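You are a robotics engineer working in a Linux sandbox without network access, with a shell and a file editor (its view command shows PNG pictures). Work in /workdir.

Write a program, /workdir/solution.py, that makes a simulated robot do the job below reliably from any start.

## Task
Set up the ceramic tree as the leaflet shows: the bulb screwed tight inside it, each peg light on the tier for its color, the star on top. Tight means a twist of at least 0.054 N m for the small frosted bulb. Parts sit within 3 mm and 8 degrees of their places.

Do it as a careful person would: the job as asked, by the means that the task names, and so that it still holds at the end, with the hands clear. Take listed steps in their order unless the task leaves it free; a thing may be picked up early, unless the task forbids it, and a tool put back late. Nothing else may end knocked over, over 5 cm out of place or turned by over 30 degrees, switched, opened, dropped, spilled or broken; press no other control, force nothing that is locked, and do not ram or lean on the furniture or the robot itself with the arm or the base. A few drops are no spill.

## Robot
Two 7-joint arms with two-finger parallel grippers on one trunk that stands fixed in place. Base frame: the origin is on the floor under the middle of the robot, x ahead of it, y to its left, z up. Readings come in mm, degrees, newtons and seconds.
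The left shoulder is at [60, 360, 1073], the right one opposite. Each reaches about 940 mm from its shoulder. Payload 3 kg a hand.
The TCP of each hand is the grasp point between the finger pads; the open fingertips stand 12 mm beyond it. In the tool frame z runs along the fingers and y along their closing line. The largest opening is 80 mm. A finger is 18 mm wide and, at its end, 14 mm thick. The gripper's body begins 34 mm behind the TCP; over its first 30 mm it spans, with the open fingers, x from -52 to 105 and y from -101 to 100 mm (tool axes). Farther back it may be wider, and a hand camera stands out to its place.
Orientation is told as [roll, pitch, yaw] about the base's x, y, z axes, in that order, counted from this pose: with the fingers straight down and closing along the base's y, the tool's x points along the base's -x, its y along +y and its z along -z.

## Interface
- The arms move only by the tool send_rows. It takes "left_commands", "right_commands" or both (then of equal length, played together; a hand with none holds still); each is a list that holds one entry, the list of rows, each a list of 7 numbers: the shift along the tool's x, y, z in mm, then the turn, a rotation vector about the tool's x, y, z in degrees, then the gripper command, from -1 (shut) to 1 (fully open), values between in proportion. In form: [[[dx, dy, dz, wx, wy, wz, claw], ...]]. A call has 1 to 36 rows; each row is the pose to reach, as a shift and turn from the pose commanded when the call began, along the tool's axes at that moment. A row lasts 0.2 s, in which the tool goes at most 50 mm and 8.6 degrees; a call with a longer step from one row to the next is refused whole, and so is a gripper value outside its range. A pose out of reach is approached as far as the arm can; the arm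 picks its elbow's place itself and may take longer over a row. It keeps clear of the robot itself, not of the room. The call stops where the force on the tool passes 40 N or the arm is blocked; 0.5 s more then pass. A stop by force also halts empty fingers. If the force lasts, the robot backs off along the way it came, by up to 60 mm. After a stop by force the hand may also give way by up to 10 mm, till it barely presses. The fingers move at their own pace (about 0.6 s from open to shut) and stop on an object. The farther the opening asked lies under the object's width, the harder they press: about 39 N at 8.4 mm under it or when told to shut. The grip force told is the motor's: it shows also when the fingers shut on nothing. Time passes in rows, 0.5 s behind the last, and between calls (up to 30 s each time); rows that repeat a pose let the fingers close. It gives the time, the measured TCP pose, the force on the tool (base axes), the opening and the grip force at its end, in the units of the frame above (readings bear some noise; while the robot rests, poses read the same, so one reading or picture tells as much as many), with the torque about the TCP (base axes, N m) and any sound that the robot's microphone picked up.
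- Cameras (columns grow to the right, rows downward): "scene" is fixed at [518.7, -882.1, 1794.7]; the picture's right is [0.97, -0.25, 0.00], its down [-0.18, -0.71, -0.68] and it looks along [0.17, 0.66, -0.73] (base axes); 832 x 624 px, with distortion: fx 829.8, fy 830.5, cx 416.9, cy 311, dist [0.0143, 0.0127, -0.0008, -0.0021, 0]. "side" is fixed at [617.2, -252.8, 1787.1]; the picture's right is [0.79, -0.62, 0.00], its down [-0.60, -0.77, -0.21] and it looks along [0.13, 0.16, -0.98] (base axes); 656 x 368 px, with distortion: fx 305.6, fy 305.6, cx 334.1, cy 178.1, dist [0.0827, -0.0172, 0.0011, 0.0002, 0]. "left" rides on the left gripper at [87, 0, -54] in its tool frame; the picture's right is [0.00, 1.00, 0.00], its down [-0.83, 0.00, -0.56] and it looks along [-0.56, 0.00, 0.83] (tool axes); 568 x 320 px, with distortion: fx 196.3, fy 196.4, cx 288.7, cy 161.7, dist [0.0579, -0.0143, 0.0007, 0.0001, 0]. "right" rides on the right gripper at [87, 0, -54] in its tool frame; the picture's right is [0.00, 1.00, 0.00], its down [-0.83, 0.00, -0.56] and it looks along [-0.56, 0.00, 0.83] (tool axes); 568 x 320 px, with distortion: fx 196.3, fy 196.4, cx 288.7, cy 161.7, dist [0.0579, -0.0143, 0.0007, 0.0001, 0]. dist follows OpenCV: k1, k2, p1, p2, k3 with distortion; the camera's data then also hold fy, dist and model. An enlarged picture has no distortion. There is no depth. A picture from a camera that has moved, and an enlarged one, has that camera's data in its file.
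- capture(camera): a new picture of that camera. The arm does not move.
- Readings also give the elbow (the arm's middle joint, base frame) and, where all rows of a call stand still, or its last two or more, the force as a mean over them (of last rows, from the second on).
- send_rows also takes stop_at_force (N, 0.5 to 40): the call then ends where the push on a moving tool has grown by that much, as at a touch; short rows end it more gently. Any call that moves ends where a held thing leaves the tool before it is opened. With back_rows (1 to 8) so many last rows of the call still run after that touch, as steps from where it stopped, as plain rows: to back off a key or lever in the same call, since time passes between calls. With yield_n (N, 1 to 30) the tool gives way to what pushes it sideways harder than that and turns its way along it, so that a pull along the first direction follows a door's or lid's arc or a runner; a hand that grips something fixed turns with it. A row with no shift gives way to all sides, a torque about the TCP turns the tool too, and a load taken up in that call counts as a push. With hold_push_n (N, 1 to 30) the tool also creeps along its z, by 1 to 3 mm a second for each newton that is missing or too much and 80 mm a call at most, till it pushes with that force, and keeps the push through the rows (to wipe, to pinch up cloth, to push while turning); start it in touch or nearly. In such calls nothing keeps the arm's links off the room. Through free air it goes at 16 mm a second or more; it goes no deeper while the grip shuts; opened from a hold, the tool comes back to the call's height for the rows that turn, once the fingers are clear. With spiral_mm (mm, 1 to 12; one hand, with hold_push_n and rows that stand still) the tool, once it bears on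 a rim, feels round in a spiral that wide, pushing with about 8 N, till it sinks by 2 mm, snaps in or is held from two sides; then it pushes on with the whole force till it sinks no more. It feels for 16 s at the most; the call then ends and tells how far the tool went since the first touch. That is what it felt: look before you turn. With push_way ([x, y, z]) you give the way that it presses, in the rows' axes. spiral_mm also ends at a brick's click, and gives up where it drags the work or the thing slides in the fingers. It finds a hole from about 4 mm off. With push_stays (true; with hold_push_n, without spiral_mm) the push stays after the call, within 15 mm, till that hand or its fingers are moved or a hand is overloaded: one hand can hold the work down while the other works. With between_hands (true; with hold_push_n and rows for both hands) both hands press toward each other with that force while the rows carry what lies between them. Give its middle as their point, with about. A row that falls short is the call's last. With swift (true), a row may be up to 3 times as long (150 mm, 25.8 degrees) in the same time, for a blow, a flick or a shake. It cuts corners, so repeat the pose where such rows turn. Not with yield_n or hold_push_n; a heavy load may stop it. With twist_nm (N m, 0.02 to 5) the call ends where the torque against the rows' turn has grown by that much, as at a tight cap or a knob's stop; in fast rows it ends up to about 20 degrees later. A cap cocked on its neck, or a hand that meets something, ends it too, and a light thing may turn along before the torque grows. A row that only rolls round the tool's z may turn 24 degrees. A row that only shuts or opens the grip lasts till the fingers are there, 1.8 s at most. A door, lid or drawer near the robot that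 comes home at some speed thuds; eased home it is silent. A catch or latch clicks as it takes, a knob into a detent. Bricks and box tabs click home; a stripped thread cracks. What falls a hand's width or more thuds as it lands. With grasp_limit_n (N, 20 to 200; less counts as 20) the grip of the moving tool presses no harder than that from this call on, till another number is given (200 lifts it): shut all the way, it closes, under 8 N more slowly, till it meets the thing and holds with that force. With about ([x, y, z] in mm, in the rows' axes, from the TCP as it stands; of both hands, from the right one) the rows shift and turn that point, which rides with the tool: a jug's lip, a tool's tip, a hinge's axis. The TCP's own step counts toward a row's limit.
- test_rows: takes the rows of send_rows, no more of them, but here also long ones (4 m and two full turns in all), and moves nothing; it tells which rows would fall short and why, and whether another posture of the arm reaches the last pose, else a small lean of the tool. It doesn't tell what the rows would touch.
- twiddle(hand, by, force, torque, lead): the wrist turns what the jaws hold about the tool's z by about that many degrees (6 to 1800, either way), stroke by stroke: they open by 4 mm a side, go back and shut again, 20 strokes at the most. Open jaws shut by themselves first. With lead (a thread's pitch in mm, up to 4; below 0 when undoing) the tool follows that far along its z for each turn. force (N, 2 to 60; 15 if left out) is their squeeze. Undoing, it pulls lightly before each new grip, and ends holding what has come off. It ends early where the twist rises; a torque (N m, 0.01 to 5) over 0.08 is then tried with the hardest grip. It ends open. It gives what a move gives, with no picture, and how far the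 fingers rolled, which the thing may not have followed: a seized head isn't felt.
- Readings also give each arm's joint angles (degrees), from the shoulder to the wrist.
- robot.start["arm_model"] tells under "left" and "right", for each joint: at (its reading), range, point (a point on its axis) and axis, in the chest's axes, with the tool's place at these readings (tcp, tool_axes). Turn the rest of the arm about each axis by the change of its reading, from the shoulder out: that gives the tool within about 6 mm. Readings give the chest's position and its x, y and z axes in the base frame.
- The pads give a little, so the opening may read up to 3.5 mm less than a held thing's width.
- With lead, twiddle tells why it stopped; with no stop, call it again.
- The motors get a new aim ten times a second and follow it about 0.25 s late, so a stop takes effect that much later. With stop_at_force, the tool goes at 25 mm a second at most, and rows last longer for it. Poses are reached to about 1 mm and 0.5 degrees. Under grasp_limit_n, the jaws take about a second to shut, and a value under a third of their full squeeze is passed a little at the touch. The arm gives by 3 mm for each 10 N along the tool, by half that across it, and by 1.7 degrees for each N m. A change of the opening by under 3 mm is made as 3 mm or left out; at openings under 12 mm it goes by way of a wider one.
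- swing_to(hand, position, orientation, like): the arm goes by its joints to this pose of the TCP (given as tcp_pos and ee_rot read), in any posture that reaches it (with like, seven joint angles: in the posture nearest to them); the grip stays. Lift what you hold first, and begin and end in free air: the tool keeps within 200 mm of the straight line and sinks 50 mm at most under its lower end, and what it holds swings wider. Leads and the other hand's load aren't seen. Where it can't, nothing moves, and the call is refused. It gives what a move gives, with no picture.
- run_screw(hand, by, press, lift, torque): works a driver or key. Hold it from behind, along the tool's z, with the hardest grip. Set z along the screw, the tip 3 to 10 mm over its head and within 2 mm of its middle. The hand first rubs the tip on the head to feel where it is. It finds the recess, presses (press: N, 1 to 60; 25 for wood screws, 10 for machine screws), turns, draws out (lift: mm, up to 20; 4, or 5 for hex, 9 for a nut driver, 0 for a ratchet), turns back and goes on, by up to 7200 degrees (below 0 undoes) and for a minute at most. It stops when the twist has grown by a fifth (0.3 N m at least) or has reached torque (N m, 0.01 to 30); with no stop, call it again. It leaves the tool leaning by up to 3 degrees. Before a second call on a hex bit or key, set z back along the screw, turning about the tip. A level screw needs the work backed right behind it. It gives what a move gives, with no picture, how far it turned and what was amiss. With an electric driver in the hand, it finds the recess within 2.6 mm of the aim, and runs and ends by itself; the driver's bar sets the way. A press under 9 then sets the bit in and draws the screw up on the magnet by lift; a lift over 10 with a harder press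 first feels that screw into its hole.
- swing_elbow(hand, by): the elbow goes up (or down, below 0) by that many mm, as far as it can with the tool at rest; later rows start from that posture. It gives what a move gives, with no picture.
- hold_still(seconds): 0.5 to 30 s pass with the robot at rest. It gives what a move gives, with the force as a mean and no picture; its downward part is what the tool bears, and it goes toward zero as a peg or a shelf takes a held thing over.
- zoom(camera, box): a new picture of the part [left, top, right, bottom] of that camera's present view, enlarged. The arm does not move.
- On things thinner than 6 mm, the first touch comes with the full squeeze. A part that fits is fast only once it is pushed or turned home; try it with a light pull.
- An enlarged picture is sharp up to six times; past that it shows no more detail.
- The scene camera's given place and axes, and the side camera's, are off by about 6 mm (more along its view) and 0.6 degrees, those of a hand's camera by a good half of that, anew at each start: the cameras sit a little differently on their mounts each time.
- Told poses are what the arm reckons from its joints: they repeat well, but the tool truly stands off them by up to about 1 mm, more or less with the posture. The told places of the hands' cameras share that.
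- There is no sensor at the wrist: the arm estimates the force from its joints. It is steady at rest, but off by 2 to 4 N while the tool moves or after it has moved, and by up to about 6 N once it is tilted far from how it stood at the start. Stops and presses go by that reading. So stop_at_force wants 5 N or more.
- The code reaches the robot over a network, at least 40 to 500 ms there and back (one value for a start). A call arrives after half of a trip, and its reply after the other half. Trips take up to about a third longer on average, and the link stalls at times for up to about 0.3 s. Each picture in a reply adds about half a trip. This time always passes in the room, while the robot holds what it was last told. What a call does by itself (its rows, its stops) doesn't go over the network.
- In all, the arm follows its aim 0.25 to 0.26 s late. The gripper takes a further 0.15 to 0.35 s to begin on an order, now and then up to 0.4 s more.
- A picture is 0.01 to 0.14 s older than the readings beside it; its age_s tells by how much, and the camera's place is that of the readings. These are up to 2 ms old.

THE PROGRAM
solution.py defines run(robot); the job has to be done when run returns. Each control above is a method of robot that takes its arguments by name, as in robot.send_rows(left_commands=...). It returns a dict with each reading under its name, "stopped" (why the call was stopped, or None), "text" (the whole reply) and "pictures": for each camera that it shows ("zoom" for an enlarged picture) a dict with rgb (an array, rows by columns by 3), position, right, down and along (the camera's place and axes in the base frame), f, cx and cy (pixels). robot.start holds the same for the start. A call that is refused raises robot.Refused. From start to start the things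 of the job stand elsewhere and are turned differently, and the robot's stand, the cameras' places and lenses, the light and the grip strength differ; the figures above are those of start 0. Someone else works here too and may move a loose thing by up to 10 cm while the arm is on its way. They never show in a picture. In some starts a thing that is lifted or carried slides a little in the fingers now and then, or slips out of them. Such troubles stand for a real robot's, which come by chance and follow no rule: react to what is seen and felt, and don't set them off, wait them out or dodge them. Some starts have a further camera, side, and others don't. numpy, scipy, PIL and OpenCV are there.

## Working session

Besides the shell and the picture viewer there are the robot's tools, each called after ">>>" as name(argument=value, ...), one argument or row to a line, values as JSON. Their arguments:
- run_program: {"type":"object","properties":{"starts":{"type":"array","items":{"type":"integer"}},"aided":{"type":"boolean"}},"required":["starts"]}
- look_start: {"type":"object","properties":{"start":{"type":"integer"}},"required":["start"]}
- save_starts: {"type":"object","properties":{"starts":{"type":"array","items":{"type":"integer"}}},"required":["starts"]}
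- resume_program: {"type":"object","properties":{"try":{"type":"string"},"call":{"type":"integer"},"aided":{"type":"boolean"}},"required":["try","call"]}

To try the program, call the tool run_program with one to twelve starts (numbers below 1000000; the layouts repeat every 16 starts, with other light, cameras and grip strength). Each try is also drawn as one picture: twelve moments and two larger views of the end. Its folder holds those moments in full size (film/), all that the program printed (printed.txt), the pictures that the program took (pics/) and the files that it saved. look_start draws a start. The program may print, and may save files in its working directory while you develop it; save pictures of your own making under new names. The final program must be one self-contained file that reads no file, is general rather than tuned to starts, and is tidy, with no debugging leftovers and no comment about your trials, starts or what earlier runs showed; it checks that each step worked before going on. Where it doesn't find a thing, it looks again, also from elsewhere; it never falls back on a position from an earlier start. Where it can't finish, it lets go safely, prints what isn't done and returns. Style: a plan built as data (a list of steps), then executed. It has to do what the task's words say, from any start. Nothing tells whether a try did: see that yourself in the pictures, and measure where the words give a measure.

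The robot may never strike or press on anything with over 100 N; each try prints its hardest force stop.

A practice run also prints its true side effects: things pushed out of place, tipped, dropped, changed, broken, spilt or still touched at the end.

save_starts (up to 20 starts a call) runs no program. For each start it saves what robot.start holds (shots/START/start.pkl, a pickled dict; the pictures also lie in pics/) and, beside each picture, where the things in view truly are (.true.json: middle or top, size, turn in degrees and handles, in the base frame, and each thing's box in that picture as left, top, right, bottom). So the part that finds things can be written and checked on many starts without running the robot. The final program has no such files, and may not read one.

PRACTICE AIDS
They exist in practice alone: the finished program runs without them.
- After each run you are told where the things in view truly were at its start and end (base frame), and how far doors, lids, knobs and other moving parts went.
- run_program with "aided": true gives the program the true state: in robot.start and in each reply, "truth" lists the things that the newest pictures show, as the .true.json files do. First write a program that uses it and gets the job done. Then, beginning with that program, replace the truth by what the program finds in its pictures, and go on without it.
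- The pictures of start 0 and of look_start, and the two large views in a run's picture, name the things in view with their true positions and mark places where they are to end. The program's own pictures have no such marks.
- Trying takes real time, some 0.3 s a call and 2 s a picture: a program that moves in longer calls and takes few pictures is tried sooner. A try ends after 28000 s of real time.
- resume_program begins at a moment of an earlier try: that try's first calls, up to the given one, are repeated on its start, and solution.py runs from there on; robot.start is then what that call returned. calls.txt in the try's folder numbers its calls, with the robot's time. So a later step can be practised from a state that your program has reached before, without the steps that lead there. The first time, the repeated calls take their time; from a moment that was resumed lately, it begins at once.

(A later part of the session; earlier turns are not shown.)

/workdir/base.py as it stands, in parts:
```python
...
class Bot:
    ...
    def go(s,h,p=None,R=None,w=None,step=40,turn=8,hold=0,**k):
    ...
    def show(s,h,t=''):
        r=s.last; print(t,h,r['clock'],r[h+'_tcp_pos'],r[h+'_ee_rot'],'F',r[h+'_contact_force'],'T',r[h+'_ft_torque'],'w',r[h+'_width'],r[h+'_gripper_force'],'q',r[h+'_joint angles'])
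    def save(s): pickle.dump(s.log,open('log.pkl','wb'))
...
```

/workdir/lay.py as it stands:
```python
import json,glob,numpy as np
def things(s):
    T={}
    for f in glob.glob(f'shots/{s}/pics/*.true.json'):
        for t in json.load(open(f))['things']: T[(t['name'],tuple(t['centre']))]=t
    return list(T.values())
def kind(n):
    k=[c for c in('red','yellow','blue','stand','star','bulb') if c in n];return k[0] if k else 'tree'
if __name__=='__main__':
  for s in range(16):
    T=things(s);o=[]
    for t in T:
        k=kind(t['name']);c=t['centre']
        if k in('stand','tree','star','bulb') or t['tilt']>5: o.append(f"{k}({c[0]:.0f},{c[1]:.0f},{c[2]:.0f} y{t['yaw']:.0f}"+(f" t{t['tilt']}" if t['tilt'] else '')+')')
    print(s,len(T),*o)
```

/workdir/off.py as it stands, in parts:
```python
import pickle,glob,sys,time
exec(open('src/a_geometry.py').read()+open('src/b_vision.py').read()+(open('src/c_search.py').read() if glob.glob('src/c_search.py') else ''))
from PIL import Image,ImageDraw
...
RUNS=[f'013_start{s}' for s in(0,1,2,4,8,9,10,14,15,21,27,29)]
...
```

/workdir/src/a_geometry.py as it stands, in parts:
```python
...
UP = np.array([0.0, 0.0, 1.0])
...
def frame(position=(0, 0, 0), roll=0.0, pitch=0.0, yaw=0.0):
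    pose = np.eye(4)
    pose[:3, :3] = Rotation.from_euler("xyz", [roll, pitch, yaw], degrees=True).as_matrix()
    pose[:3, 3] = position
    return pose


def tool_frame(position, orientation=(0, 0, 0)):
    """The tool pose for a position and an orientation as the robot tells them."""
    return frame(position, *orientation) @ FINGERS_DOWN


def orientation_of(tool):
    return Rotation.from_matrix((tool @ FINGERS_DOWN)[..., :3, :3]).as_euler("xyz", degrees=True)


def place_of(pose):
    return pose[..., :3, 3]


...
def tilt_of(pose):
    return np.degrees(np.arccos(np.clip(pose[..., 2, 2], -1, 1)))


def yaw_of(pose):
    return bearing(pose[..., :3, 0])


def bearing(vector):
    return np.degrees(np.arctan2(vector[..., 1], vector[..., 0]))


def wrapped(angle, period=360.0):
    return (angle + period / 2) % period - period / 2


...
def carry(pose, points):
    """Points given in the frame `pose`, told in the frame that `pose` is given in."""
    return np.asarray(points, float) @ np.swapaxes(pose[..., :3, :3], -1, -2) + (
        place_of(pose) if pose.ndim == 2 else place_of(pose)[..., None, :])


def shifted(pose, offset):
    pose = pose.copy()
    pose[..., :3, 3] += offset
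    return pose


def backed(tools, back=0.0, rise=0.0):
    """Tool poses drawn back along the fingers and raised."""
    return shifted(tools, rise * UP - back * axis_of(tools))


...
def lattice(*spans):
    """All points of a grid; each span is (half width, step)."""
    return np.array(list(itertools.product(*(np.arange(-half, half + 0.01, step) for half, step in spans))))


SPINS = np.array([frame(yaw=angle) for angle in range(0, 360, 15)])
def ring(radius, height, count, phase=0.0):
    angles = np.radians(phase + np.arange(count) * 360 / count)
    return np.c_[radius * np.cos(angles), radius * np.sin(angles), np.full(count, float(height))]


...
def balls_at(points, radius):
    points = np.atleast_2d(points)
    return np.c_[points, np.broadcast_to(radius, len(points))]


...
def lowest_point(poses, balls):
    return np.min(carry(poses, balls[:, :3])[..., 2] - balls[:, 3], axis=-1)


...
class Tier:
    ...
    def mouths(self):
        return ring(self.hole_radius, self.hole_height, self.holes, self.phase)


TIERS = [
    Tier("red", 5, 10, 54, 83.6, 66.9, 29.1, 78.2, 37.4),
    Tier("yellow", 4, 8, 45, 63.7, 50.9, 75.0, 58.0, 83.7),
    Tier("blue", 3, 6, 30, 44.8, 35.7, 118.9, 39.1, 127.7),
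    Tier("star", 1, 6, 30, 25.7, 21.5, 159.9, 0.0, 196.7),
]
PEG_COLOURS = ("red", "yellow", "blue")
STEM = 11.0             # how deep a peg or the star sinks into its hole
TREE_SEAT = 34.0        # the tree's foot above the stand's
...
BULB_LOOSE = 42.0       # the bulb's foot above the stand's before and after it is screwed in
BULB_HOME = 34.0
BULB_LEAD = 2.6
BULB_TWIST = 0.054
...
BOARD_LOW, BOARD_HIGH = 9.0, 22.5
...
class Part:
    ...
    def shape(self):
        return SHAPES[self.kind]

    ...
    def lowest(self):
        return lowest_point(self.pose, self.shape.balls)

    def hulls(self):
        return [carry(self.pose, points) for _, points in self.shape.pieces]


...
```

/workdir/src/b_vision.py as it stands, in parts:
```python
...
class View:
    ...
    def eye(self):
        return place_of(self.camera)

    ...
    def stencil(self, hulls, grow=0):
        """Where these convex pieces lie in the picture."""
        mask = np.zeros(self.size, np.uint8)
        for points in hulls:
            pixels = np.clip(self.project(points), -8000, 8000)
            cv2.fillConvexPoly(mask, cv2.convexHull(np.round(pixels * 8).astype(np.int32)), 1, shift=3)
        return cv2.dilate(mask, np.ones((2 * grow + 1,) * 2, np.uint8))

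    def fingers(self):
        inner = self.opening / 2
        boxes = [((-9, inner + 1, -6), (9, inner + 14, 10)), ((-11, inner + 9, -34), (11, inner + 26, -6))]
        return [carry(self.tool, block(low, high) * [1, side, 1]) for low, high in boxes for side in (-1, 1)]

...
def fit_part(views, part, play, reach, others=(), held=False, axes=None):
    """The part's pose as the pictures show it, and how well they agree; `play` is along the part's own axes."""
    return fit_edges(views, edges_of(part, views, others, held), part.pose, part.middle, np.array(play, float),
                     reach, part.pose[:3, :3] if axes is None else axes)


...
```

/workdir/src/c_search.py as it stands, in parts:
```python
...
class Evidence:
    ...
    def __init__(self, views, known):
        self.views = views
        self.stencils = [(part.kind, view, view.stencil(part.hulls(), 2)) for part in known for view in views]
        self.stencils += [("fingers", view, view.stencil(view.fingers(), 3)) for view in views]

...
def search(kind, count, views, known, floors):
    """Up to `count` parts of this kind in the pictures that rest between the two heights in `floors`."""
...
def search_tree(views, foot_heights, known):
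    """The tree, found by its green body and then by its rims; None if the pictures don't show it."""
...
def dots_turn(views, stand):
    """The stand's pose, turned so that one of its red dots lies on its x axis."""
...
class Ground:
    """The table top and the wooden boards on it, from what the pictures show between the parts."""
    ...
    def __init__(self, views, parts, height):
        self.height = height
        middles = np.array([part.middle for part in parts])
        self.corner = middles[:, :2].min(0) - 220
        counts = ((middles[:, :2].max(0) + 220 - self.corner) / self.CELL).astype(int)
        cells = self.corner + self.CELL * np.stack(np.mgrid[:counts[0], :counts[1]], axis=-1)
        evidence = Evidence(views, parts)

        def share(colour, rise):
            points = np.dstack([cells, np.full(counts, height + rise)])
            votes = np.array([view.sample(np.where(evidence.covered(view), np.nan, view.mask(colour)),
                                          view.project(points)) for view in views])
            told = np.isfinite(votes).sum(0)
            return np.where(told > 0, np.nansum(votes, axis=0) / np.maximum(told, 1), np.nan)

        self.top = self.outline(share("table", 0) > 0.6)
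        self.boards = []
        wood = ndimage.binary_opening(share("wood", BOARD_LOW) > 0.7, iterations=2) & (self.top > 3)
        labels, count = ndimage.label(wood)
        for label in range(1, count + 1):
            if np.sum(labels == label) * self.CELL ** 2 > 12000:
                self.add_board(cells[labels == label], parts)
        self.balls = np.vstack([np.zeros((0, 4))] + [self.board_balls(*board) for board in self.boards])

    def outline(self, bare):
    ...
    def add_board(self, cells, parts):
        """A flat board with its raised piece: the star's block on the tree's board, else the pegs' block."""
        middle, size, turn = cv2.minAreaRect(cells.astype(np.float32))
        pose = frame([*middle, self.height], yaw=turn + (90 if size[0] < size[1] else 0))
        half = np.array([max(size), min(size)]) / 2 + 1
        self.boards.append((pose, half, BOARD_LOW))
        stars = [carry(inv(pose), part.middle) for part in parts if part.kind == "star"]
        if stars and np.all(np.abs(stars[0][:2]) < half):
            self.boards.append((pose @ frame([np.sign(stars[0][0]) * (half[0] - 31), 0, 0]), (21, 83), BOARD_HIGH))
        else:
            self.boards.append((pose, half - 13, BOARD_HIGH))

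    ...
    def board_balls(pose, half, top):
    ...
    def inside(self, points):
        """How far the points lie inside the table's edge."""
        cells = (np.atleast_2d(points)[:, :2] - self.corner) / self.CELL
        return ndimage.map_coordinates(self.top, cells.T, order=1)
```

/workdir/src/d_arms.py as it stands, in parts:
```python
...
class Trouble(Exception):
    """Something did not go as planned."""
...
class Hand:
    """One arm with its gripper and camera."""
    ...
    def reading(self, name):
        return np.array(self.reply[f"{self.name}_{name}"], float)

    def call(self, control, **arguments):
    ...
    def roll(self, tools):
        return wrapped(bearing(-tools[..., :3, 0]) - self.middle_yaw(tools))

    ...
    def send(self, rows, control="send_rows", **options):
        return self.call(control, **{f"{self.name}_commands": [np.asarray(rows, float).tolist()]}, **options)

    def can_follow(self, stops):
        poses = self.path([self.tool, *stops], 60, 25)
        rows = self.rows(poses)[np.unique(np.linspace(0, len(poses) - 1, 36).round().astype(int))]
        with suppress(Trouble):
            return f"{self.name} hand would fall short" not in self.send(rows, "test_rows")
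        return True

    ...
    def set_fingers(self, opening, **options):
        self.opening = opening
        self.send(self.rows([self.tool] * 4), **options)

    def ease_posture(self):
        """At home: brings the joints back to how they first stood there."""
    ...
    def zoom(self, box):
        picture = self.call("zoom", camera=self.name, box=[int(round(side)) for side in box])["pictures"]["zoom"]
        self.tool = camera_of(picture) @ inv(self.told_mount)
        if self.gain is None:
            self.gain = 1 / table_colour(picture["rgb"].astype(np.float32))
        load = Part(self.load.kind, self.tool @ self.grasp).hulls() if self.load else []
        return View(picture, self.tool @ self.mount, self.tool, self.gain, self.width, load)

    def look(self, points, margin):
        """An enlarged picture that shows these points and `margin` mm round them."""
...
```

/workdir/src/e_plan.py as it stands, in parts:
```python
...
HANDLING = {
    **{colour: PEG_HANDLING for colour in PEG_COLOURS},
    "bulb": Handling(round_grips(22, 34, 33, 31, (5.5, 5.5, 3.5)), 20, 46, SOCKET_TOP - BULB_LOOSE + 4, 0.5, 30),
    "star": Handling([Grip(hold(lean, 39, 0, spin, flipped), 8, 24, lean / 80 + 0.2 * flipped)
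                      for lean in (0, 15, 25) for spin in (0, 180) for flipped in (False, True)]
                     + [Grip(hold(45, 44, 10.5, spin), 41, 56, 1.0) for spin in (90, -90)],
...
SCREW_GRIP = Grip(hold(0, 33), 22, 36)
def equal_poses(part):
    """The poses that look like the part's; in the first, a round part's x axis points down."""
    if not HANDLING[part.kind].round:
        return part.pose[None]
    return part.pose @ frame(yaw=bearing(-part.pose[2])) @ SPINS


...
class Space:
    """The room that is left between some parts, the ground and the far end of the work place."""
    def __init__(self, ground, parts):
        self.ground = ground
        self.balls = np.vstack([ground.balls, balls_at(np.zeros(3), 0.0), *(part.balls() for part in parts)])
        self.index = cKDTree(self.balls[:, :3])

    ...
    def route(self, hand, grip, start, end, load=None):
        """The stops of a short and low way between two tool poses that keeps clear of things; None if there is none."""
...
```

```bash
cd /workdir; python - <<'E'
s=open('src/c_search.py').read()
s=s.replace('''view.stencil(view.fingers(), 3)) for view in views]''','''view.stencil(view.fingers(), 3)) for view in views]''')
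s=s.replace('''        self.corner = middles[:, :2].min(0) - 220
''','''        self.far_end = max(np.max(part.balls()[:, 0]) for part in parts) + 30
        self.corner = middles[:, :2].min(0) - 220
''')
s=s.replace('''pose = frame([*middle, self.height], yaw=''','''pose = frame([*middle, 0], yaw=''')
s=s.replace('''        self.balls = np.vstack([np.zeros((0, 4))] + [self.board_balls(*board) for board in self.boards])
''','''        self.wood = np.vstack([np.zeros((1, 4))] + [self.board_balls(*board) for board in self.boards])

    def balls(self):
        return self.wood + [0, 0, self.height, 0]
''')
open('src/c_search.py','w').write(s)
s=open('src/e_plan.py').read()
s=s.replace("np.vstack([ground.balls, balls_at(np.zeros(3), 0.0), *(part.balls() for part in parts)])","np.vstack([ground.balls(), *(part.balls() for part in parts)])")
open('src/e_plan.py','w').write(s)
E
cat > src/f_scene.py <<'E'


# ------------------------------------------------------------------------------------------------ planning

COUNTS = {"star": 1, "bulb": 1, **{tier.colour: tier.holes for tier in TIERS[:3]}}
LOOKS = (80.0, 25.0)        # how far back from its grip a part is looked at
OVERVIEW = (22.0, 42.0)     # how far back from and above its aim a seat is first looked at
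RETREAT = 55.0


@dataclass(eq=False)
class Move:
    """A planned transfer; `pose` is the part's present pose, spun as the grip needs it."""
    hand: Hand
    part: Part
    grip: Grip
    pose: np.ndarray
    goal: np.ndarray
    base: Part
    cost: float

    @property
    def hover(self):
        return hover_over(self.part, self.base)


def hover_over(part, base):
    if part.base is not None:
        return 5.0
    return HANDLING[part.kind].hover if base else 12.0


class Scene:
    """What is known about the things on the table, and which moves that allows."""

    def __init__(self, hands):
        self.hands, self.parts, self.ground = hands, [], None

    def one(self, kind):
        for part in self.parts:
            if part.kind == kind:
                return part
        raise Trouble(f"no {kind} is in sight")

    def loose(self, *kinds):
        return [part for part in self.parts if part.kind in kinds and part.base is None]

    def riders(self, part):
        return [rider for other in self.parts if other.base is part for rider in (other, *self.riders(other))]

    def set_pose(self, part, pose):
        for rider in self.riders(part):
            rider.pose = pose @ inv(part.pose) @ rider.pose
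        part.pose = pose

    def level(self, height):
        """Sets the table's height, and lets the parts that lie about there rest on it or on a board."""
        self.ground.height = height
        for part in self.parts:
            for rise in (0,) if part.upright else (0, BOARD_LOW, BOARD_HIGH):
                if part.base is None and abs(height + rise - part.lowest()) < 4.4:
                    self.set_pose(part, shifted(part.pose, (height + rise - part.lowest()) * UP))

    @contextmanager
    def supposing(self, poses=(), without=()):
        """For a while, some parts are elsewhere and others are gone."""
        before = [(part, part.pose) for part in self.parts]
        for part, pose in poses:
            self.set_pose(part, pose)
        self.parts = [part for part in self.parts if part not in without]
        try:
            yield
        finally:
            self.parts = [part for part, _ in before]
            for part, pose in before:
                part.pose = pose

    def space(self, carried=None):
        """The space among the parts; for a carried part, without it, what it bears and what it turns in."""
        gone = [carried, *self.riders(carried)] if carried else []
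        if carried and carried.kind == "tree" and carried.base:
            gone += [carried.base, *self.riders(carried.base)]
        return Space(self.ground, [part for part in self.parts if part not in gone])

    def seats(self, kind):
        """The part that takes one of this kind, and the poses in it that are still free."""
        if kind == "bulb":
            return self.one("stand"), self.one("stand").pose @ frame(BULB_LOOSE * UP) @ SPINS
        if kind == "tree":
            return self.one("stand"), self.one("stand").pose @ frame(TREE_SEAT * UP) @ SPINS[::2]
        tree, tier = self.one("tree"), next(tier for tier in TIERS if tier.colour == kind)
        taken = [place_of(inv(tree.pose) @ part.pose) for part in self.riders(tree)]
        feet = [foot for foot in tier.mouths() - STEM * UP if all(norm(foot - other) > 15 for other in taken)]
        if kind == "star":
            return tree, tree.pose @ frame(feet[0]) @ SPINS[::12]
        return tree, tree.pose @ np.array([frame(foot, yaw=bearing(-foot) + aside)
                                           for foot in feet for aside in range(-45, 46, 15)])

    @staticmethod
    def pick_costs(space, hand, grip, kind, poses):
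        lift = HANDLING[kind].lift
        stops = [(back, 0) for back in (80, 55, 30, 15, 0)] + [(0, lift / 2), (0, lift)]
        return space.cost(hand, grip, poses @ grip.approach, stops, load_balls(kind, inv(grip.tool)))

    @staticmethod
    def place_costs(space, hand, grip, kind, goals, hover):
        stops = [(RETREAT, 0), (RETREAT / 2, 0), (0, 0), (0, hover / 2), (0, hover)]
        if kind not in ("tree", "stand"):
            stops += [np.multiply(OVERVIEW, share) + (0, hover) for share in (0.5, 1)]
        return space.cost(hand, grip, goals @ grip.tool, stops, load_balls(kind, inv(grip.tool)))

    def holds(self, part, direct=True):
        """Yields, the better grips first, each (hand, grip, poses, costs) with which the part can be picked up."""
        space, poses = self.space(part), equal_poses(part)
        for grip in sorted(HANDLING[part.kind].grips, key=lambda grip: grip.handicap):
            for hand in self.hands if grip.direct or not direct else ():
                costs = self.pick_costs(space, hand, grip, part.kind, poses)
                if np.isfinite(costs).any():
                    yield hand, grip, poses[np.isfinite(costs)], costs[np.isfinite(costs)]

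    def ready(self, part):
        """Whether the part can be picked up so that it can go straight to its seat."""
        return any(costs.min() < 2 for _, _, _, costs in self.holds(part))

    def moves(self, part, goals, base=None):
        """The ways to bring a part to one of the goals, the best first."""
        space, found = self.space(part), []
        for hand, grip, poses, picks in self.holds(part, direct=base is not None):
            if found and grip.handicap > min(move.cost for move in found):
                break
            places = self.place_costs(space, hand, grip, part.kind, goals, hover_over(part, base))
            turns = hand.roll(poses @ grip.approach)[:, None] - hand.roll(goals @ grip.tool)
            costs = grip.handicap + picks[:, None] + places + np.abs(turns) / 500
            for pick, place in zip(*np.unravel_index(np.argsort(costs, axis=None)[:3], costs.shape)):
                if np.isfinite(costs[pick, place]):
                    found.append(Move(hand, part, grip, poses[pick], goals[place], base, costs[pick, place]))
        return sorted(found, key=lambda move: move.cost)

    def way(self, move):
        """All stops of a move from where its hand is now; None if things are in the way."""
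        hand, grip, part = move.hand, move.grip, move.part
        take, give = move.pose @ grip.approach, move.goal @ grip.tool
        lifted, aimed = backed(take, rise=lift_of(move)), first_aim(give, part.kind, move.hover)
        there = self.space().route(hand, grip, hand.tool, backed(take, LOOKS[0]))
        over = there and self.space(part).route(hand, grip, lifted, aimed, load_balls(part.kind, inv(grip.tool)))
        return over and [*there, take, lifted, *over, give, backed(give, RETREAT)]

    def best_turn(self, parts):
        """The pose of the tree on its stand at which the most seats for these parts can be reached; None if no seat."""
        tree, kind = self.one("tree"), parts[0].kind
        usable = {}
        for part in parts:
            for hand, grip, _, costs in self.holds(part):
                usable.setdefault((hand, part.upright), grip)

        def merit(pose):
            with self.supposing([(tree, pose)]):
                space, (_, seats) = self.space(), self.seats(kind)
                costs = np.min([self.place_costs(space, hand, grip, kind, seats, STEM + 4)
                                for (hand, _), grip in usable.items()], axis=0)
                _, holes = np.unique(place_of(seats).round(), axis=0, return_inverse=True)
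            return sum(max(0.0, 1 - costs[holes == hole].min() / 5) for hole in set(holes))

        poses = frame(place_of(tree.pose), yaw=yaw_of(tree.base.pose)) @ SPINS[::2]
        turns = np.abs(wrapped(yaw_of(poses) - yaw_of(tree.pose)))
        merits = np.array([merit(pose) if usable and turn > 15 else 0 for pose, turn in zip(poses, turns)])
        return poses[np.argmax(merits - turns / 2000)] if merits.max() > 0 else None

    def finished(self, site):
        """Supposes the stand at the site with the tree on it, unless the tree is on its stand already."""
        stand, tree = self.one("stand"), self.one("tree")
        return self.supposing([] if tree.base else [(stand, frame(site)), (tree, frame(site + TREE_SEAT * UP))])

    def screw_moves(self):
        """The ways to take the bulb from above with room to turn it, the best first."""
        bulb, found = self.one("bulb"), []
        space, poses = self.space(bulb), frame(place_of(bulb.pose)) @ SPINS
        for hand in self.hands:
            costs = space.cost(hand, SCREW_GRIP, poses @ SCREW_GRIP.tool, [(80, 0), (40, 0), (0, 0), (-8, 0)])
            costs = np.max([np.roll(costs, step) for step in range(-1, 11)], axis=0)
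            found += [Move(hand, bulb, SCREW_GRIP, pose, pose, None, cost)
                      for pose, cost in zip(poses, costs) if np.isfinite(cost)]
        return sorted(found, key=lambda move: move.cost)

    def suits(self, site):
        """Whether the whole job can be done with the stand at this site, once the small parts are out of the way."""
        stand, tree, bulb, star = (self.one(kind) for kind in ("stand", "tree", "bulb", "star"))
        with self.supposing(without=self.loose(*PEG_COLOURS)):
            with self.supposing([(stand, frame(site)), (bulb, frame(site + BULB_LOOSE * UP))]):
                if not (self.screw_moves() and self.moves(tree, self.seats("tree")[1], stand)):
                    return False
                with self.finished(site):
                    if not self.ready(star):
                        return False
            with self.supposing(without=[bulb]):
                return norm(site - place_of(stand.pose)) < 10 or bool(self.moves(stand, frame(site) @ SPINS))

    def spots(self, step):
        """Places all over the table, with their level distances from the shoulders."""
        spots = lattice((220, step), (480, step), (0, 1)) + [self.hands[0].shoulder[0] + 620, 0, self.ground.height]
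        return spots, cdist(spots[:, :2], [hand.shoulder[:2] for hand in self.hands])

    def choose_site(self):
        """A place for the stand that both arms can work at, with as few small parts to clear away as can be."""
        stand, small = self.one("stand"), self.loose("bulb", *PEG_COLOURS)
        spots, reach = self.spots(10)
        spots[np.argmin(norm(spots - place_of(stand.pose), axis=1))] = place_of(stand.pose)
        good = (reach.min(1) < 765) & (reach.max(1) < 860) & (self.ground.inside(spots) > 80)
        spots, reach = spots[good], reach[good]
        with self.supposing(without=[stand, *self.riders(stand), *small]):
            room = self.space().room(spots)
        offsets = np.array([part.middle for part in small]).reshape(-1, 1, 3)[..., :2] - spots[:, :2]
        gaps = norm(offsets, axis=2)
        cost = np.sum((gaps < 108) + 0.6 * ((gaps < 200) & (offsets[..., 0] > 20)), axis=0)
        cost += np.maximum(reach - 720, 0).sum(1) / 100 + np.maximum(90 - room, 0) / 20
        cost += norm(spots - place_of(stand.pose), axis=1) > 1
        for k in [k for k in np.argsort(cost) if room[k] > 71][:60]:
            if self.suits(spots[k]):
                return spots[k]
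        raise Trouble("there is no room for the stand")

    def parking_moves(self, part, site, avoid=()):
        """The ways to set a small part down, as it stands or lies, where it will be ready for the tree."""
        spots, reach = self.spots(20)
        good = (reach.min(1) < 790) & (self.ground.inside(spots) > 35) & (norm(spots - site, axis=1) > 125)
        spots, reach = spots[good], reach[good]
        room = self.space(part).room(spots)
        cost = norm(spots - part.middle, axis=1) / 200 + np.maximum(60 - room, 0) / 15 + np.maximum(reach.min(1) - 720, 0) / 50
        for place in (part.middle, *avoid):
            cost += np.maximum(110 - norm(spots - place, axis=1), 0) / 20
        rest = np.eye(4) if part.upright else frame(pitch=90) @ frame(-part.shape.middle * UP)
        rest = shifted(rest, -lowest_point(rest, part.shape.balls) * UP)
        for k in [k for k in np.argsort(cost) if room[k] > 32][:25]:
            goals = frame(spots[k]) @ SPINS @ rest
            with self.finished(site):
                space = self.space(part)
                later = np.min([self.pick_costs(space, hand, grip, part.kind, goals) for hand in self.hands
                                for grip in HANDLING[part.kind].grips if grip.direct], axis=0)
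            moves = self.moves(part, goals[later < 1.6]) if later.min() < 1.6 else []
            if moves:
                return moves
        return []


def load_balls(kind, grasp):
    """The balls of a held part in the tool's frame."""
    return Part(kind, grasp).balls()


def lift_of(move):
    return move.hover if move.part.base else HANDLING[move.part.kind].lift


def first_aim(give, kind, hover):
    """Where the carrying ends: over the goal for the big parts, with a view of it for the small ones."""
    return backed(give, rise=hover) if kind in ("tree", "stand") else backed(give, OVERVIEW[0], OVERVIEW[1] + hover)
E
cat > src/g_job.py <<'E'


# ------------------------------------------------------------------------------------------------ the job

# Where the left hand takes its overviews, as (x, y, z, pitch, yaw) from under its shoulder; the right one mirrors them.
# Each further round is gone through only if the rounds before it did not show all parts.
OVERVIEWS = [
    [(540, -30, 27, 0, 0), (540, -250, 27, 0, 0), (670, -160, 7, 12, 0)],
    [(640, 80, 27, 0, -50), (660, -300, 17, -12, -35), (480, -140, 27, 8, 0)],
]


class Job:
    def __init__(self, robot):
        self.hands = [Hand(robot, name) for name in ("left", "right")]
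        self.scene = Scene(self.hands)
        self.site = None
        self.surveyed = self.tight = self.inspected = False

    # .......................................................................................... getting about

    def travel(self, hand, tool):
        load = load_balls(hand.load.kind, hand.grasp) if hand.load else None
        if self.scene.ground is None:
            stops = [tool]
        else:
            stops = self.scene.space(hand.load).route(hand, hand.grip, hand.tool, tool, load)
        if stops is None:
            raise Trouble("there is no free way")
        hand.move(*stops, speed=HANDLING[hand.load.kind].speed if hand.load else 45)

    def go_home(self, hand):
        if norm(hand.tool - hand.home) > 5:
            self.travel(hand, hand.home)
            hand.ease_posture()

    def make_way_for(self, hand):
        for other in self.hands:
            if other is not hand:
                self.go_home(other)

    # .......................................................................................... seeing

    def calibrate(self):
        """Raises both hands over everything and finds how their cameras sit."""
        for hand in self.hands:
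            hand.opening = 50
            hand.move(shifted(hand.tool, max(hand.home[2, 3] - hand.tool[2, 3], 0) * UP), hand.home)
            hand.ease_posture()
        for hand in self.hands:
            for tool in self.overviews(hand, OVERVIEWS[0] + OVERVIEWS[1]):
                hand.move(tool)
                if hand.calibrate():
                    break
            self.go_home(hand)

    @staticmethod
    def overviews(hand, places):
        return [tool_frame(hand.shoulder + [x, y * hand.side, z], (0, pitch, yaw * hand.side))
                for x, y, z, pitch, yaw in places]

    def survey(self):
        """Finds all parts anew, and looks from more places as long as one is missing."""
        views = []
        for places in OVERVIEWS:
            for hand in self.hands:
                self.make_way_for(hand)
                for tool in self.overviews(hand, places):
                    self.travel(hand, tool)
                    views.append(hand.zoom(WIDE_BOX))
            if self.identify(views):
                break
        self.surveyed = self.scene.ground is not None

    def identify(self, views):
        """Brings the scene up to date with the overviews, and tells whether they show all parts."""
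        scene = self.scene
        stands = [] if any(part.kind == "tree" and part.base for part in scene.parts) else search(
            "stand", 1, views, [], (600, 900) if scene.ground is None else scene.ground.height + np.array([-6, 15]))
        if scene.ground is None and not stands:
            return False
        table = stands[0].pose[2, 3] if scene.ground is None else scene.ground.height
        tree = search_tree(views, table + np.array([0, BOARD_LOW, TREE_SEAT]), stands)
        if tree is None:
            return False
        self.renew(stands, tree, views, table)
        scene.parts = [part for part in scene.parts if part.base or part.kind not in COUNTS]
        for floors in ((-6, 28), (28, 200)):
            for kind, count in COUNTS.items():
                missing = count - sum(part.kind == kind for part in scene.parts)
                scene.parts += search(kind, missing, views, scene.parts, table + np.array(floors))
        if scene.ground is None:
            lows = [part.lowest() for part in scene.parts if abs(part.lowest() - table) < 7]
            scene.ground = Ground(views, scene.parts, (table + np.median(lows)) / 2)
        scene.level(scene.ground.height)
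        return len(scene.parts) == 2 + sum(COUNTS.values())

    def renew(self, stands, tree, views, table):
        """Takes over newly found poses of the stand and the tree, with all that is set into them."""
        scene = self.scene
        if not scene.parts:
            scene.parts = [*stands, tree]
        stand, known = scene.one("stand"), scene.one("tree")
        if scene.riders(known) and abs(wrapped(yaw_of(tree.pose) - yaw_of(known.pose))) > 90:
            tree.pose = tree.pose @ frame(yaw=180)
        known.base = stand if abs(tree.pose[2, 3] - table - TREE_SEAT) < 4.5 else None
        if known.base:
            scene.set_pose(stand, shifted(stand.pose, (place_of(tree.pose) - place_of(stand.pose)) * [1, 1, 0]))
        elif stands and tree.pose[2, 3] < table + 20:
            scene.set_pose(stand, dots_turn(views, stands[0].pose))
        scene.set_pose(known, tree.pose)

    def locate(self, part, views, reach=4.0):
        """Corrects a part's pose from close views."""
        if part.kind == "tree":
            play = (reach / 2, reach / 2, 1.5, 0.4, 0.4, 1.5)
        else:
            lean = 0 if part.upright else 6
            play = (reach / 2, reach / 2, reach / 2, lean, lean, 3 * (part.kind == "star"))
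        pose, agreed = fit_part(views, part, play, reach, self.scene.parts)
        if agreed < 0.5:
            raise Trouble(f"the {part.kind} part is not where it was")
        self.scene.set_pose(part, pose)

    def check_load(self, hand, view):
        """Corrects how the held part lies in the fingers."""
        part = Part(hand.load.kind, view.tool @ hand.grasp)
        play = (0.7, 0.3, 0.7, 1, 1, 1) if part.kind != "tree" else (0.7, 0.5, 0.7, 0.5, 0.5, 1)
        pose, agreed = fit_part([view], part, play, 2.0, self.scene.riders(hand.load), True, view.tool[:3, :3])
        if agreed < 0.5:
            raise Trouble(f"the {part.kind} part has slid in the fingers")
        hand.grasp = inv(view.tool) @ pose

    @staticmethod
    def look_at(hand, part, pose, margin):
        balls = part.shape.balls
        return hand.look(carry(pose, balls[balls[:, 2] > 30, :3] if part.kind == "stand" else balls[:, :3]), margin)

    # .......................................................................................... handling

    def reach_for(self, move):
        """Brings the open fingers round a part, looking twice on the way."""
        hand, part, grip, views = move.hand, move.part, move.grip, []
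        if part.kind == "stand" or part.base and part.kind != "tree":
            spin = inv(part.pose) @ move.pose
        else:
            part.pose, spin = move.pose, np.eye(4)
        hand.grip, hand.opening = grip, grip.opening
        for back in LOOKS:
            tool = backed(part.pose @ spin @ grip.approach, back)
            if views:
                hand.move(tool, speed=25)
            else:
                self.travel(hand, tool)
            views.append(self.look_at(hand, part, part.pose, 8))
            self.locate(part, views, 5.0 if len(views) == 1 else 2.5)
        hand.move(part.pose @ spin @ grip.approach, speed=10)
        return spin

    def pick(self, move):
        hand, part, grip, scene = move.hand, move.part, move.grip, self.scene
        spin = self.reach_for(move)
        hand.set_fingers(0, grasp_limit_n=HANDLING[part.kind].force)
        if not grip.width - 3.5 < hand.width < grip.width + 3 + abs(grip.skew) / 8:
            raise Trouble(f"the fingers missed the {part.kind} part")
        if abs(part.lowest() - scene.ground.height) < 4.4 and part.upright:
            scene.level((scene.ground.height + part.lowest()) / 2)
        hand.load, hand.source = part, (hand.tool, part.pose)
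        hand.grasp = inv(spin @ grip.tool) if grip.skew else inv(hand.tool) @ part.pose
        hand.move(backed(hand.tool, rise=lift_of(move)), speed=10)
        return spin

    def put(self, hand, goal, base, hover):
        """Carries the held part to its goal, aims by sight, lowers it and lets it go."""
        part, scene, views = hand.load, self.scene, []
        handling = HANDLING[part.kind]
        anchor = base if base and part.kind != "tree" else Part("stand", np.eye(4))
        seat = inv(anchor.pose) @ goal

        def give():
            return anchor.pose @ seat @ inv(hand.grasp)

        self.travel(hand, first_aim(give(), part.kind, hover))
        for _ in range(2 if anchor is base else 1):
            if views:
                hand.move(backed(give(), rise=hover), speed=20)
            around = carry(anchor.pose @ seat, ring(25, STEM, 6))
            views.append(hand.look(np.vstack([around, *Part(part.kind, hand.tool @ hand.grasp).hulls()]), 6))
            self.check_load(hand, views[-1])
            if anchor is base:
                self.locate(base, views, 3.0)
        hand.move(backed(give(), rise=hover), speed=20, rest=1)
        hand.move(backed(give(), rise=handling.drop if base else -0.5), speed=6 if hover > 20 else 3)
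        scene.set_pose(part, anchor.pose @ seat)
        self.let_go(hand)
        return part

    def let_go(self, hand):
        hand.load = None
        hand.set_fingers(hand.grip.opening)
        hand.move(backed(hand.tool, RETREAT), speed=20)

    def check_seat(self, hand, part, base):
        """Makes sure by sight that a part just let go rests where it should."""
        view = self.look_at(hand, part, part.pose, 12)
        part.base = base
        lean = 0.6 if part.kind in ("tree", "stand") else 3
        pose, agreed = fit_part([view], part, (1, 1, 3, lean, lean, 2), 3.0, self.scene.parts)
        error = inv(part.pose) @ pose
        if agreed < 0.45 or base and (norm(place_of(error)) > 3 or tilt_of(error) > 8):
            part.base = None
            raise Trouble(f"the {part.kind} part does not rest where it should")
        if part.kind == "tree":
            self.scene.set_pose(part, pose)

    def choose(self, moves):
        """The first of the moves that has a free way and that the arm can follow."""
        for move in moves[:8]:
            self.make_way_for(move.hand)
            way = self.scene.way(move)
            if way and move.hand.can_follow(way):
                return move
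        return None

    def transfer(self, moves):
        """Carries out the best of the moves, and tells whether there was one."""
        move = self.choose(moves)
        if move is None:
            return False
        hover, seat = move.hover, inv(move.base.pose) @ move.goal if move.base else None
        level = self.scene.ground.height
        spin = self.pick(move)
        if move.base is None:
            goal = shifted(move.goal, (self.scene.ground.height - level) * UP)
        elif move.part.base:
            goal = shifted(move.goal, place_of(move.part.pose) - place_of(move.goal))
        else:
            goal = move.base.pose @ seat
        self.put(move.hand, goal @ inv(spin), move.base, hover)
        self.check_seat(move.hand, move.part, move.base)
        return True

    def park(self, part, avoid=()):
        return self.transfer(self.scene.parking_moves(part, self.site, avoid))

    def unblock(self, part, places, possible):
        """Parks a small part that keeps something from being possible, and tells whether it did."""
        small = [other for other in self.scene.loose("bulb", *PEG_COLOURS) if other is not part]
        small.sort(key=lambda other: min(norm(other.middle - place) for place in places))
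        for count in range(1, min(len(small), 6) + 1):
            with self.scene.supposing(without=small[:count]):
                if not possible():
                    continue
            return any(self.park(other, places) for other in reversed(small[:count]))
        return False

    def recover(self):
        """Puts back what is held, frees the hands and has the table surveyed again."""
        self.surveyed = self.inspected = False
        for hand in self.hands:
            if hand.load and hand.width > 3:
                with suppress(Trouble):
                    self.put_back(hand)
            hand.load = None
            if norm(hand.tool - hand.home) > 5:
                with suppress(Trouble):
                    hand.set_fingers(max(hand.opening, hand.grip.opening))
                    if hand.tool[2, 3] < hand.home[2, 3] - 60:
                        hand.move(backed(hand.tool, 35), speed=15)

    def put_back(self, hand):
        tool, pose = hand.source
        held = Part(hand.load.kind, tool @ hand.grasp)
        offset = place_of(pose) - place_of(held.pose)
        offset[2] = max(Part(held.kind, pose).lowest() - held.lowest(), 0)
        above = backed(shifted(tool, offset), rise=5 if hand.load.base else HANDLING[held.kind].lift)
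        if norm(place_of(hand.tool) - place_of(above)) > 25:
            hand.move(backed(hand.tool, rise=15), speed=10)
            self.travel(hand, above)
        hand.move(above, shifted(tool, offset), speed=6)

    # .......................................................................................... the steps

    def at_site(self):
        stand = self.scene.one("stand")
        return self.site is not None and norm((self.site - place_of(stand.pose))[:2]) < 12 or self.mounted("tree")

    def mounted(self, kind):
        return sum(part.kind == kind and part.base is not None for part in self.scene.parts) == COUNTS.get(kind, 1)

    def bring_stand(self):
        """Clears a site within reach of both arms and sets the stand there."""
        scene, stand = self.scene, self.scene.one("stand")
        if self.site is None:
            self.site = scene.choose_site()
            return
        self.site[2] = scene.ground.height
        goals = frame(self.site) @ SPINS
        under = [part for part in scene.loose("bulb", *PEG_COLOURS)
                 if cdist(part.balls()[:, :2], self.site[None, :2]).min() < 80]
        if under:
            self.clear(under)
        elif not (any(self.park(part) for part in self.stranded()) or self.transfer(scene.moves(stand, goals))
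                  or self.unblock(stand, [stand.middle, self.site], lambda: scene.moves(stand, goals))):
            self.site = None
            raise Trouble("the stand can't be moved")

    def stranded(self):
        """The pegs that could not be picked up any more once the tree stands at the site."""
        scene, pegs, stranded = self.scene, self.scene.loose(*PEG_COLOURS), []
        with scene.finished(self.site):
            for peg in pegs:
                with scene.supposing(without=[other for other in pegs if other is not peg]):
                    if not scene.ready(peg):
                        stranded.append(peg)
        return stranded

    def clear(self, parts):
        """Parks one of these parts, or else one that is in their way."""
        scene = self.scene
        if not (any(self.park(part) for part in parts) or any(
                self.unblock(part, [part.middle], lambda: any(scene.holds(part, direct=False))) for part in parts)):
            raise Trouble(f"the {parts[0].kind} part can't be picked up")

    def mount(self, kind):
        """Sets one more part of this kind into its seat, or makes that possible."""
        scene = self.scene
        base, seats = scene.seats(kind)
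        parts = sorted(scene.loose(kind), key=lambda part: norm(part.middle - base.middle))
        if not parts:
            raise Trouble(f"no loose {kind} part is in sight")
        if any(self.transfer([move for move in scene.moves(part, seats, base) if move.cost < limit])
               for limit in (3.5,) for part in parts):
            return
        if base.kind == "tree":
            turned = scene.best_turn(parts)
            if turned is not None and self.transfer(scene.moves(base, turned[None], base.base)):
                return
        if any(self.transfer(scene.moves(part, seats, base)) for part in parts):
            return
        if not any(self.unblock(part, [part.middle, base.middle], lambda: scene.moves(part, seats, base)) for part in parts):
            self.clear(parts)

    def mount_tree(self):
        if not any(self.park(part) for part in self.stranded()):
            self.mount("tree")

    def screw_bulb(self):
        """Runs the bulb in, then tightens it with a push that keeps the stand from turning along."""
        scene = self.scene
        stand, bulb = scene.one("stand"), scene.one("bulb")
        moves = scene.screw_moves()
        if not moves:
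            raise Trouble("there is no room to turn the bulb")
        hand = moves[0].hand
        self.make_way_for(hand)
        self.reach_for(moves[0])
        start = hand.tool
        left = (bulb.pose[2, 3] - stand.pose[2, 3] - BULB_HOME) / BULB_LEAD * 360
        for _ in range(4):
            if left > 150:
                reply = hand.call("twiddle", hand=hand.name, by=float(min(left, 1100)), force=12, lead=BULB_LEAD)
                left -= abs(reply["fingers rolled"])
                hand.move(shifted(start, (place_of(hand.tool) - place_of(start)) * UP))
        twist = self.tighten(hand, shifted(start, (stand.pose[2, 3] + BULB_HOME - bulb.pose[2, 3]) * UP))
        scene.set_pose(bulb, stand.pose @ frame(BULB_HOME * UP))
        views = []
        for back in reversed(LOOKS):
            hand.move(backed(start, back), speed=25)
            views.append(self.look_at(hand, stand, stand.pose, 25))
        self.locate(stand, views)
        self.locate(bulb, views, 6.0)
        stand.pose = dots_turn(views, stand.pose)
        if twist < 1.5 * BULB_TWIST or bulb.pose[2, 3] - stand.pose[2, 3] > BULB_HOME + 2.5:
            raise Trouble("the bulb is not tight yet")
        self.tight = True

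    def tighten(self, hand, start):
        """Turns the bulb on till the lightly shut fingers slip, and gives the twist that they had on it."""
        def felt(**options):
            twists = []
            for _ in range(12):
                hand.send([[0, 0, 0, 0, 0, turn, hand.opening / 40 - 1] for turn in (1.5, 3)], **options)
                twists.append(hand.reading("ft_torque")[2])
            return np.mean(twists)

        hand.move(start)
        free, twist = felt(), 0.0
        for _ in range(4):
            hand.move(start)
            hand.set_fingers(0, grasp_limit_n=20)
            hand.send([[0, 0, 0, 0, 0, turn, -1] for turn in range(6, 109, 6)], hold_push_n=7)
            twist = felt(hold_push_n=7) - free
            hand.set_fingers(SCREW_GRIP.opening)
            if twist > 2 * BULB_TWIST:
                break
        return twist

    def finish(self):
        for hand in self.hands:
            self.go_home(hand)


@dataclass
class Step:
    name: str
    done: callable
    act: callable


def run(robot):
    job = Job(robot)
    plan = [
        Step("find the parts", lambda: job.surveyed, job.survey),
        Step("set the stand within reach", job.at_site, job.bring_stand),
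        Step("set the bulb into the socket", lambda: job.mounted("bulb"), lambda: job.mount("bulb")),
        Step("screw the bulb tight", lambda: job.tight, job.screw_bulb),
        Step("set the tree on the stand", lambda: job.mounted("tree"), job.mount_tree),
        *[Step(f"set the {colour} pegs into their tier", lambda colour=colour: job.mounted(colour),
               lambda colour=colour: job.mount(colour)) for colour in PEG_COLOURS],
        Step("set the star on top", lambda: job.mounted("star"), lambda: job.mount("star")),
    ]
    job.calibrate()
    troubles = 0
    for _ in range(120):
        try:
            step = next((step for step in plan if not step.done()), None)
            if step is None or troubles > 6:
                break
            step.act()
        except Trouble as trouble:
            print(f"Trouble: {trouble}")
            troubles += 1
            job.recover()
    job.finish()
E
cat > mock.py <<'E'
import sys,time,pickle,glob,json
SRC=''.join(open(f).read() for f in sorted(glob.glob('src/*.py')))
exec(SRC)
import lay
np.set_printoptions(precision=1,suppress=True,linewidth=170)
class Mock:
    class Refused(Exception): pass
    def __init__(s,n):
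        s.start=pickle.load(open(f'shots/{n}/start.pkl','rb'));s.r={k:v for k,v in s.start.items() if k!='pictures'};s.r['stopped']=None;s.calls=0;s.rows=0
    def send_rows(s,left_commands=None,right_commands=None,**k):
        h='left' if left_commands else 'right';R=np.array((left_commands or right_commands)[0]);assert len(R)<=36
        d=np.diff(np.vstack([np.zeros(7),R]),axis=0);rot=Rotation.from_rotvec(np.vstack([np.zeros(3),R[:,3:6]]),degrees=True)
        assert norm(d[:,:3],axis=1).max()<=50 and np.degrees((rot[:-1].inv()*rot[1:]).magnitude()).max()<=8.6,d
        T=tool_frame(s.r[h+'_tcp_pos'],s.r[h+'_ee_rot']);M=frame(R[-1,:3]);M[:3,:3]=rot[-1].as_matrix();T=T@M
        s.r=dict(s.r);s.r[h+'_tcp_pos']=place_of(T);s.r[h+'_ee_rot']=orientation_of(T);hand=[x for x in s.job.hands if x.name==h][0]
        s.r[h+'_width']=max((R[-1,6]+1)*40,hand.grip.width);s.r[h+'_ft_torque']=[0,0,.2*(R[-1,6]<-.9)];s.calls+=1;s.rows+=len(R);return s.r
    def test_rows(s,**k): return {}
    def twiddle(s,by,**k): return {**s.r,'fingers rolled':by}
def true_parts(n):
    out=[]
    for t in lay.things(n):
        k=lay.kind(t['name']);c=np.array(t['centre'],float);H={'stand':24,'tree':98.5,'star':29.5,'bulb':26.5}.get(k,19.5)
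        if t['tilt']<5: p=frame([*c[:2],t['foot_top_z'][0]],yaw=t['yaw'])
        else: p=frame(c,pitch=t['tilt'],yaw=AXES.get((n,k),0))@frame(-H*UP)
        out.append(Part(k,p))
    return out
if __name__=='__main__':
  SC=pickle.load(open('tmp/scenes.pkl','rb'))
  for n in map(int,sys.argv[1].split(',')):
    rob=Mock(n);t0=time.time();LOG=[]
    oi=Job.__init__
    def init(s,r): oi(s,r);rob.job=s
    Job.__init__=init
    Hand.zoom=lambda s,box:None;Hand.calibrate=lambda s:True
    def identify(s,views):
        if s.scene.parts: return True
        P,G=SC[n];s.scene.parts=[Part(k,p) for k,p in P];g=Ground.__new__(Ground);g.__dict__.update(G);s.scene.ground=g;s.scene.level(g.height);return True
    Job.identify=identify;Job.locate=lambda *a,**k:None;Job.check_load=lambda *a:None;dots_turn=lambda v,p:p
    def cs(s,h,p,b): p.base=b
    Job.check_seat=cs
    op=Job.pick
    def pick(s,m):
        T=m.pose@m.grip.approach;G=m.goal@m.grip.tool
        LOG.append(f"{m.hand.name[0].upper()}{m.part.kind[:4]}{'>' if m.base else '~'}{m.cost:.1f}")
        if len(sys.argv)>2: print(f'  {time.time()-t0:5.1f}',m.hand.name,m.part.kind,'seat' if m.base else 'PARK',place_of(T),orientation_of(T),'->',place_of(G),orientation_of(G),'%.2f'%m.cost,m.grip.skew)
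        return op(s,m)
    Job.pick=pick
    run(rob);Job.pick=op;Job.__init__=oi
    j=rob.job;print(n,'OK' if j.mounted('star') else 'FAIL','site',j.site,'t%.0f'%(time.time()-t0),'calls',rob.calls,'rows',rob.rows,*LOG)
E
cat > mkscenes.py <<'E'
from off import *
out={}
for r in RUNS+[f'{p}' for p in sorted(glob.glob('runs/015*'))]:
    r=r.replace('runs/','');V=load(r);W=[v for v in V if v.e['tag']=='wide']
    K=search('stand',1,W,[],(600,900));z=K[0].pose[2,3];K[0].pose=dots_turn(W,K[0].pose);K.append(search_tree(W,[z+9],K))
    for kind,n in(('star',1),('bulb',1),('red',5),('yellow',4),('blue',3)): K+=search(kind,n,W,K,(z-6,z+28))
    lows=[p.lowest() for p in K if abs(p.lowest()-z)<7];g=Ground(W,K,(z+np.median(lows))/2);print(r,len(K),g.height,g.far_end)
    out[int(r.split('start')[1])%16]=([(p.kind,p.pose) for p in K],g.__dict__)
pickle.dump(out,open('tmp/scenes.pkl','wb'));print(sorted(out))
E
python mkscenes.py; python mock.py 8 v
```

```text
013_start0 16 747.8603474742606 944.6664236104108
013_start1 16 751.9651155075769 911.7459588871567
013_start2 16 750.261149102809 963.4084596927962
013_start4 16 750.3741128902352 955.8713250616204
013_start8 16 748.621018492486 946.2984445272212
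013_start9 16 749.1138356176743 956.6408966947151
013_start10 16 748.9680478011987 932.204759125442
013_start14 16 749.6887251940854 944.2327430029646
013_start15 16 751.3418571077997 952.1220625901166
013_start21 16 750.9809086004185 914.0650332676804
013_start27 16 751.3751750540179 946.9935819995359
013_start29 16 750.411720316954 944.6373449832287
[0, 1, 2, 4, 5, 8, 9, 10, 11, 13, 14, 15]
    0.3 left red PARK [722.8 -69.1 774.6] [  0. -26. -30.] -> [575.    0.  774.6] [  0. -26.   0.] 0.26 0.0
    0.4 left blue PARK [647.8  24.8 774.6] [  0. -26. -30.] -> [ 576.5 -176.5  774.6] [  0. -26. -45.] 0.17 0.0
    0.7 right stand PARK [857.4  -1.1 798.8] [  0. -38.  19.] -> [710.    0.  798.8] [ -0. -38.  75.] 0.95 0.0
Trouble: the bulb part can't be picked up
Trouble: the bulb part can't be picked up
Trouble: the bulb part can't be picked up
Trouble: the bulb part can't be picked up
Trouble: the bulb part can't be picked up
Trouble: the bulb part can't be picked up
Trouble: the bulb part can't be picked up
8 FAIL site [710.    0.  748.6] t49 calls 102 rows 935 Lred~0.3 Lblue~0.2 Rstan~1.0
```

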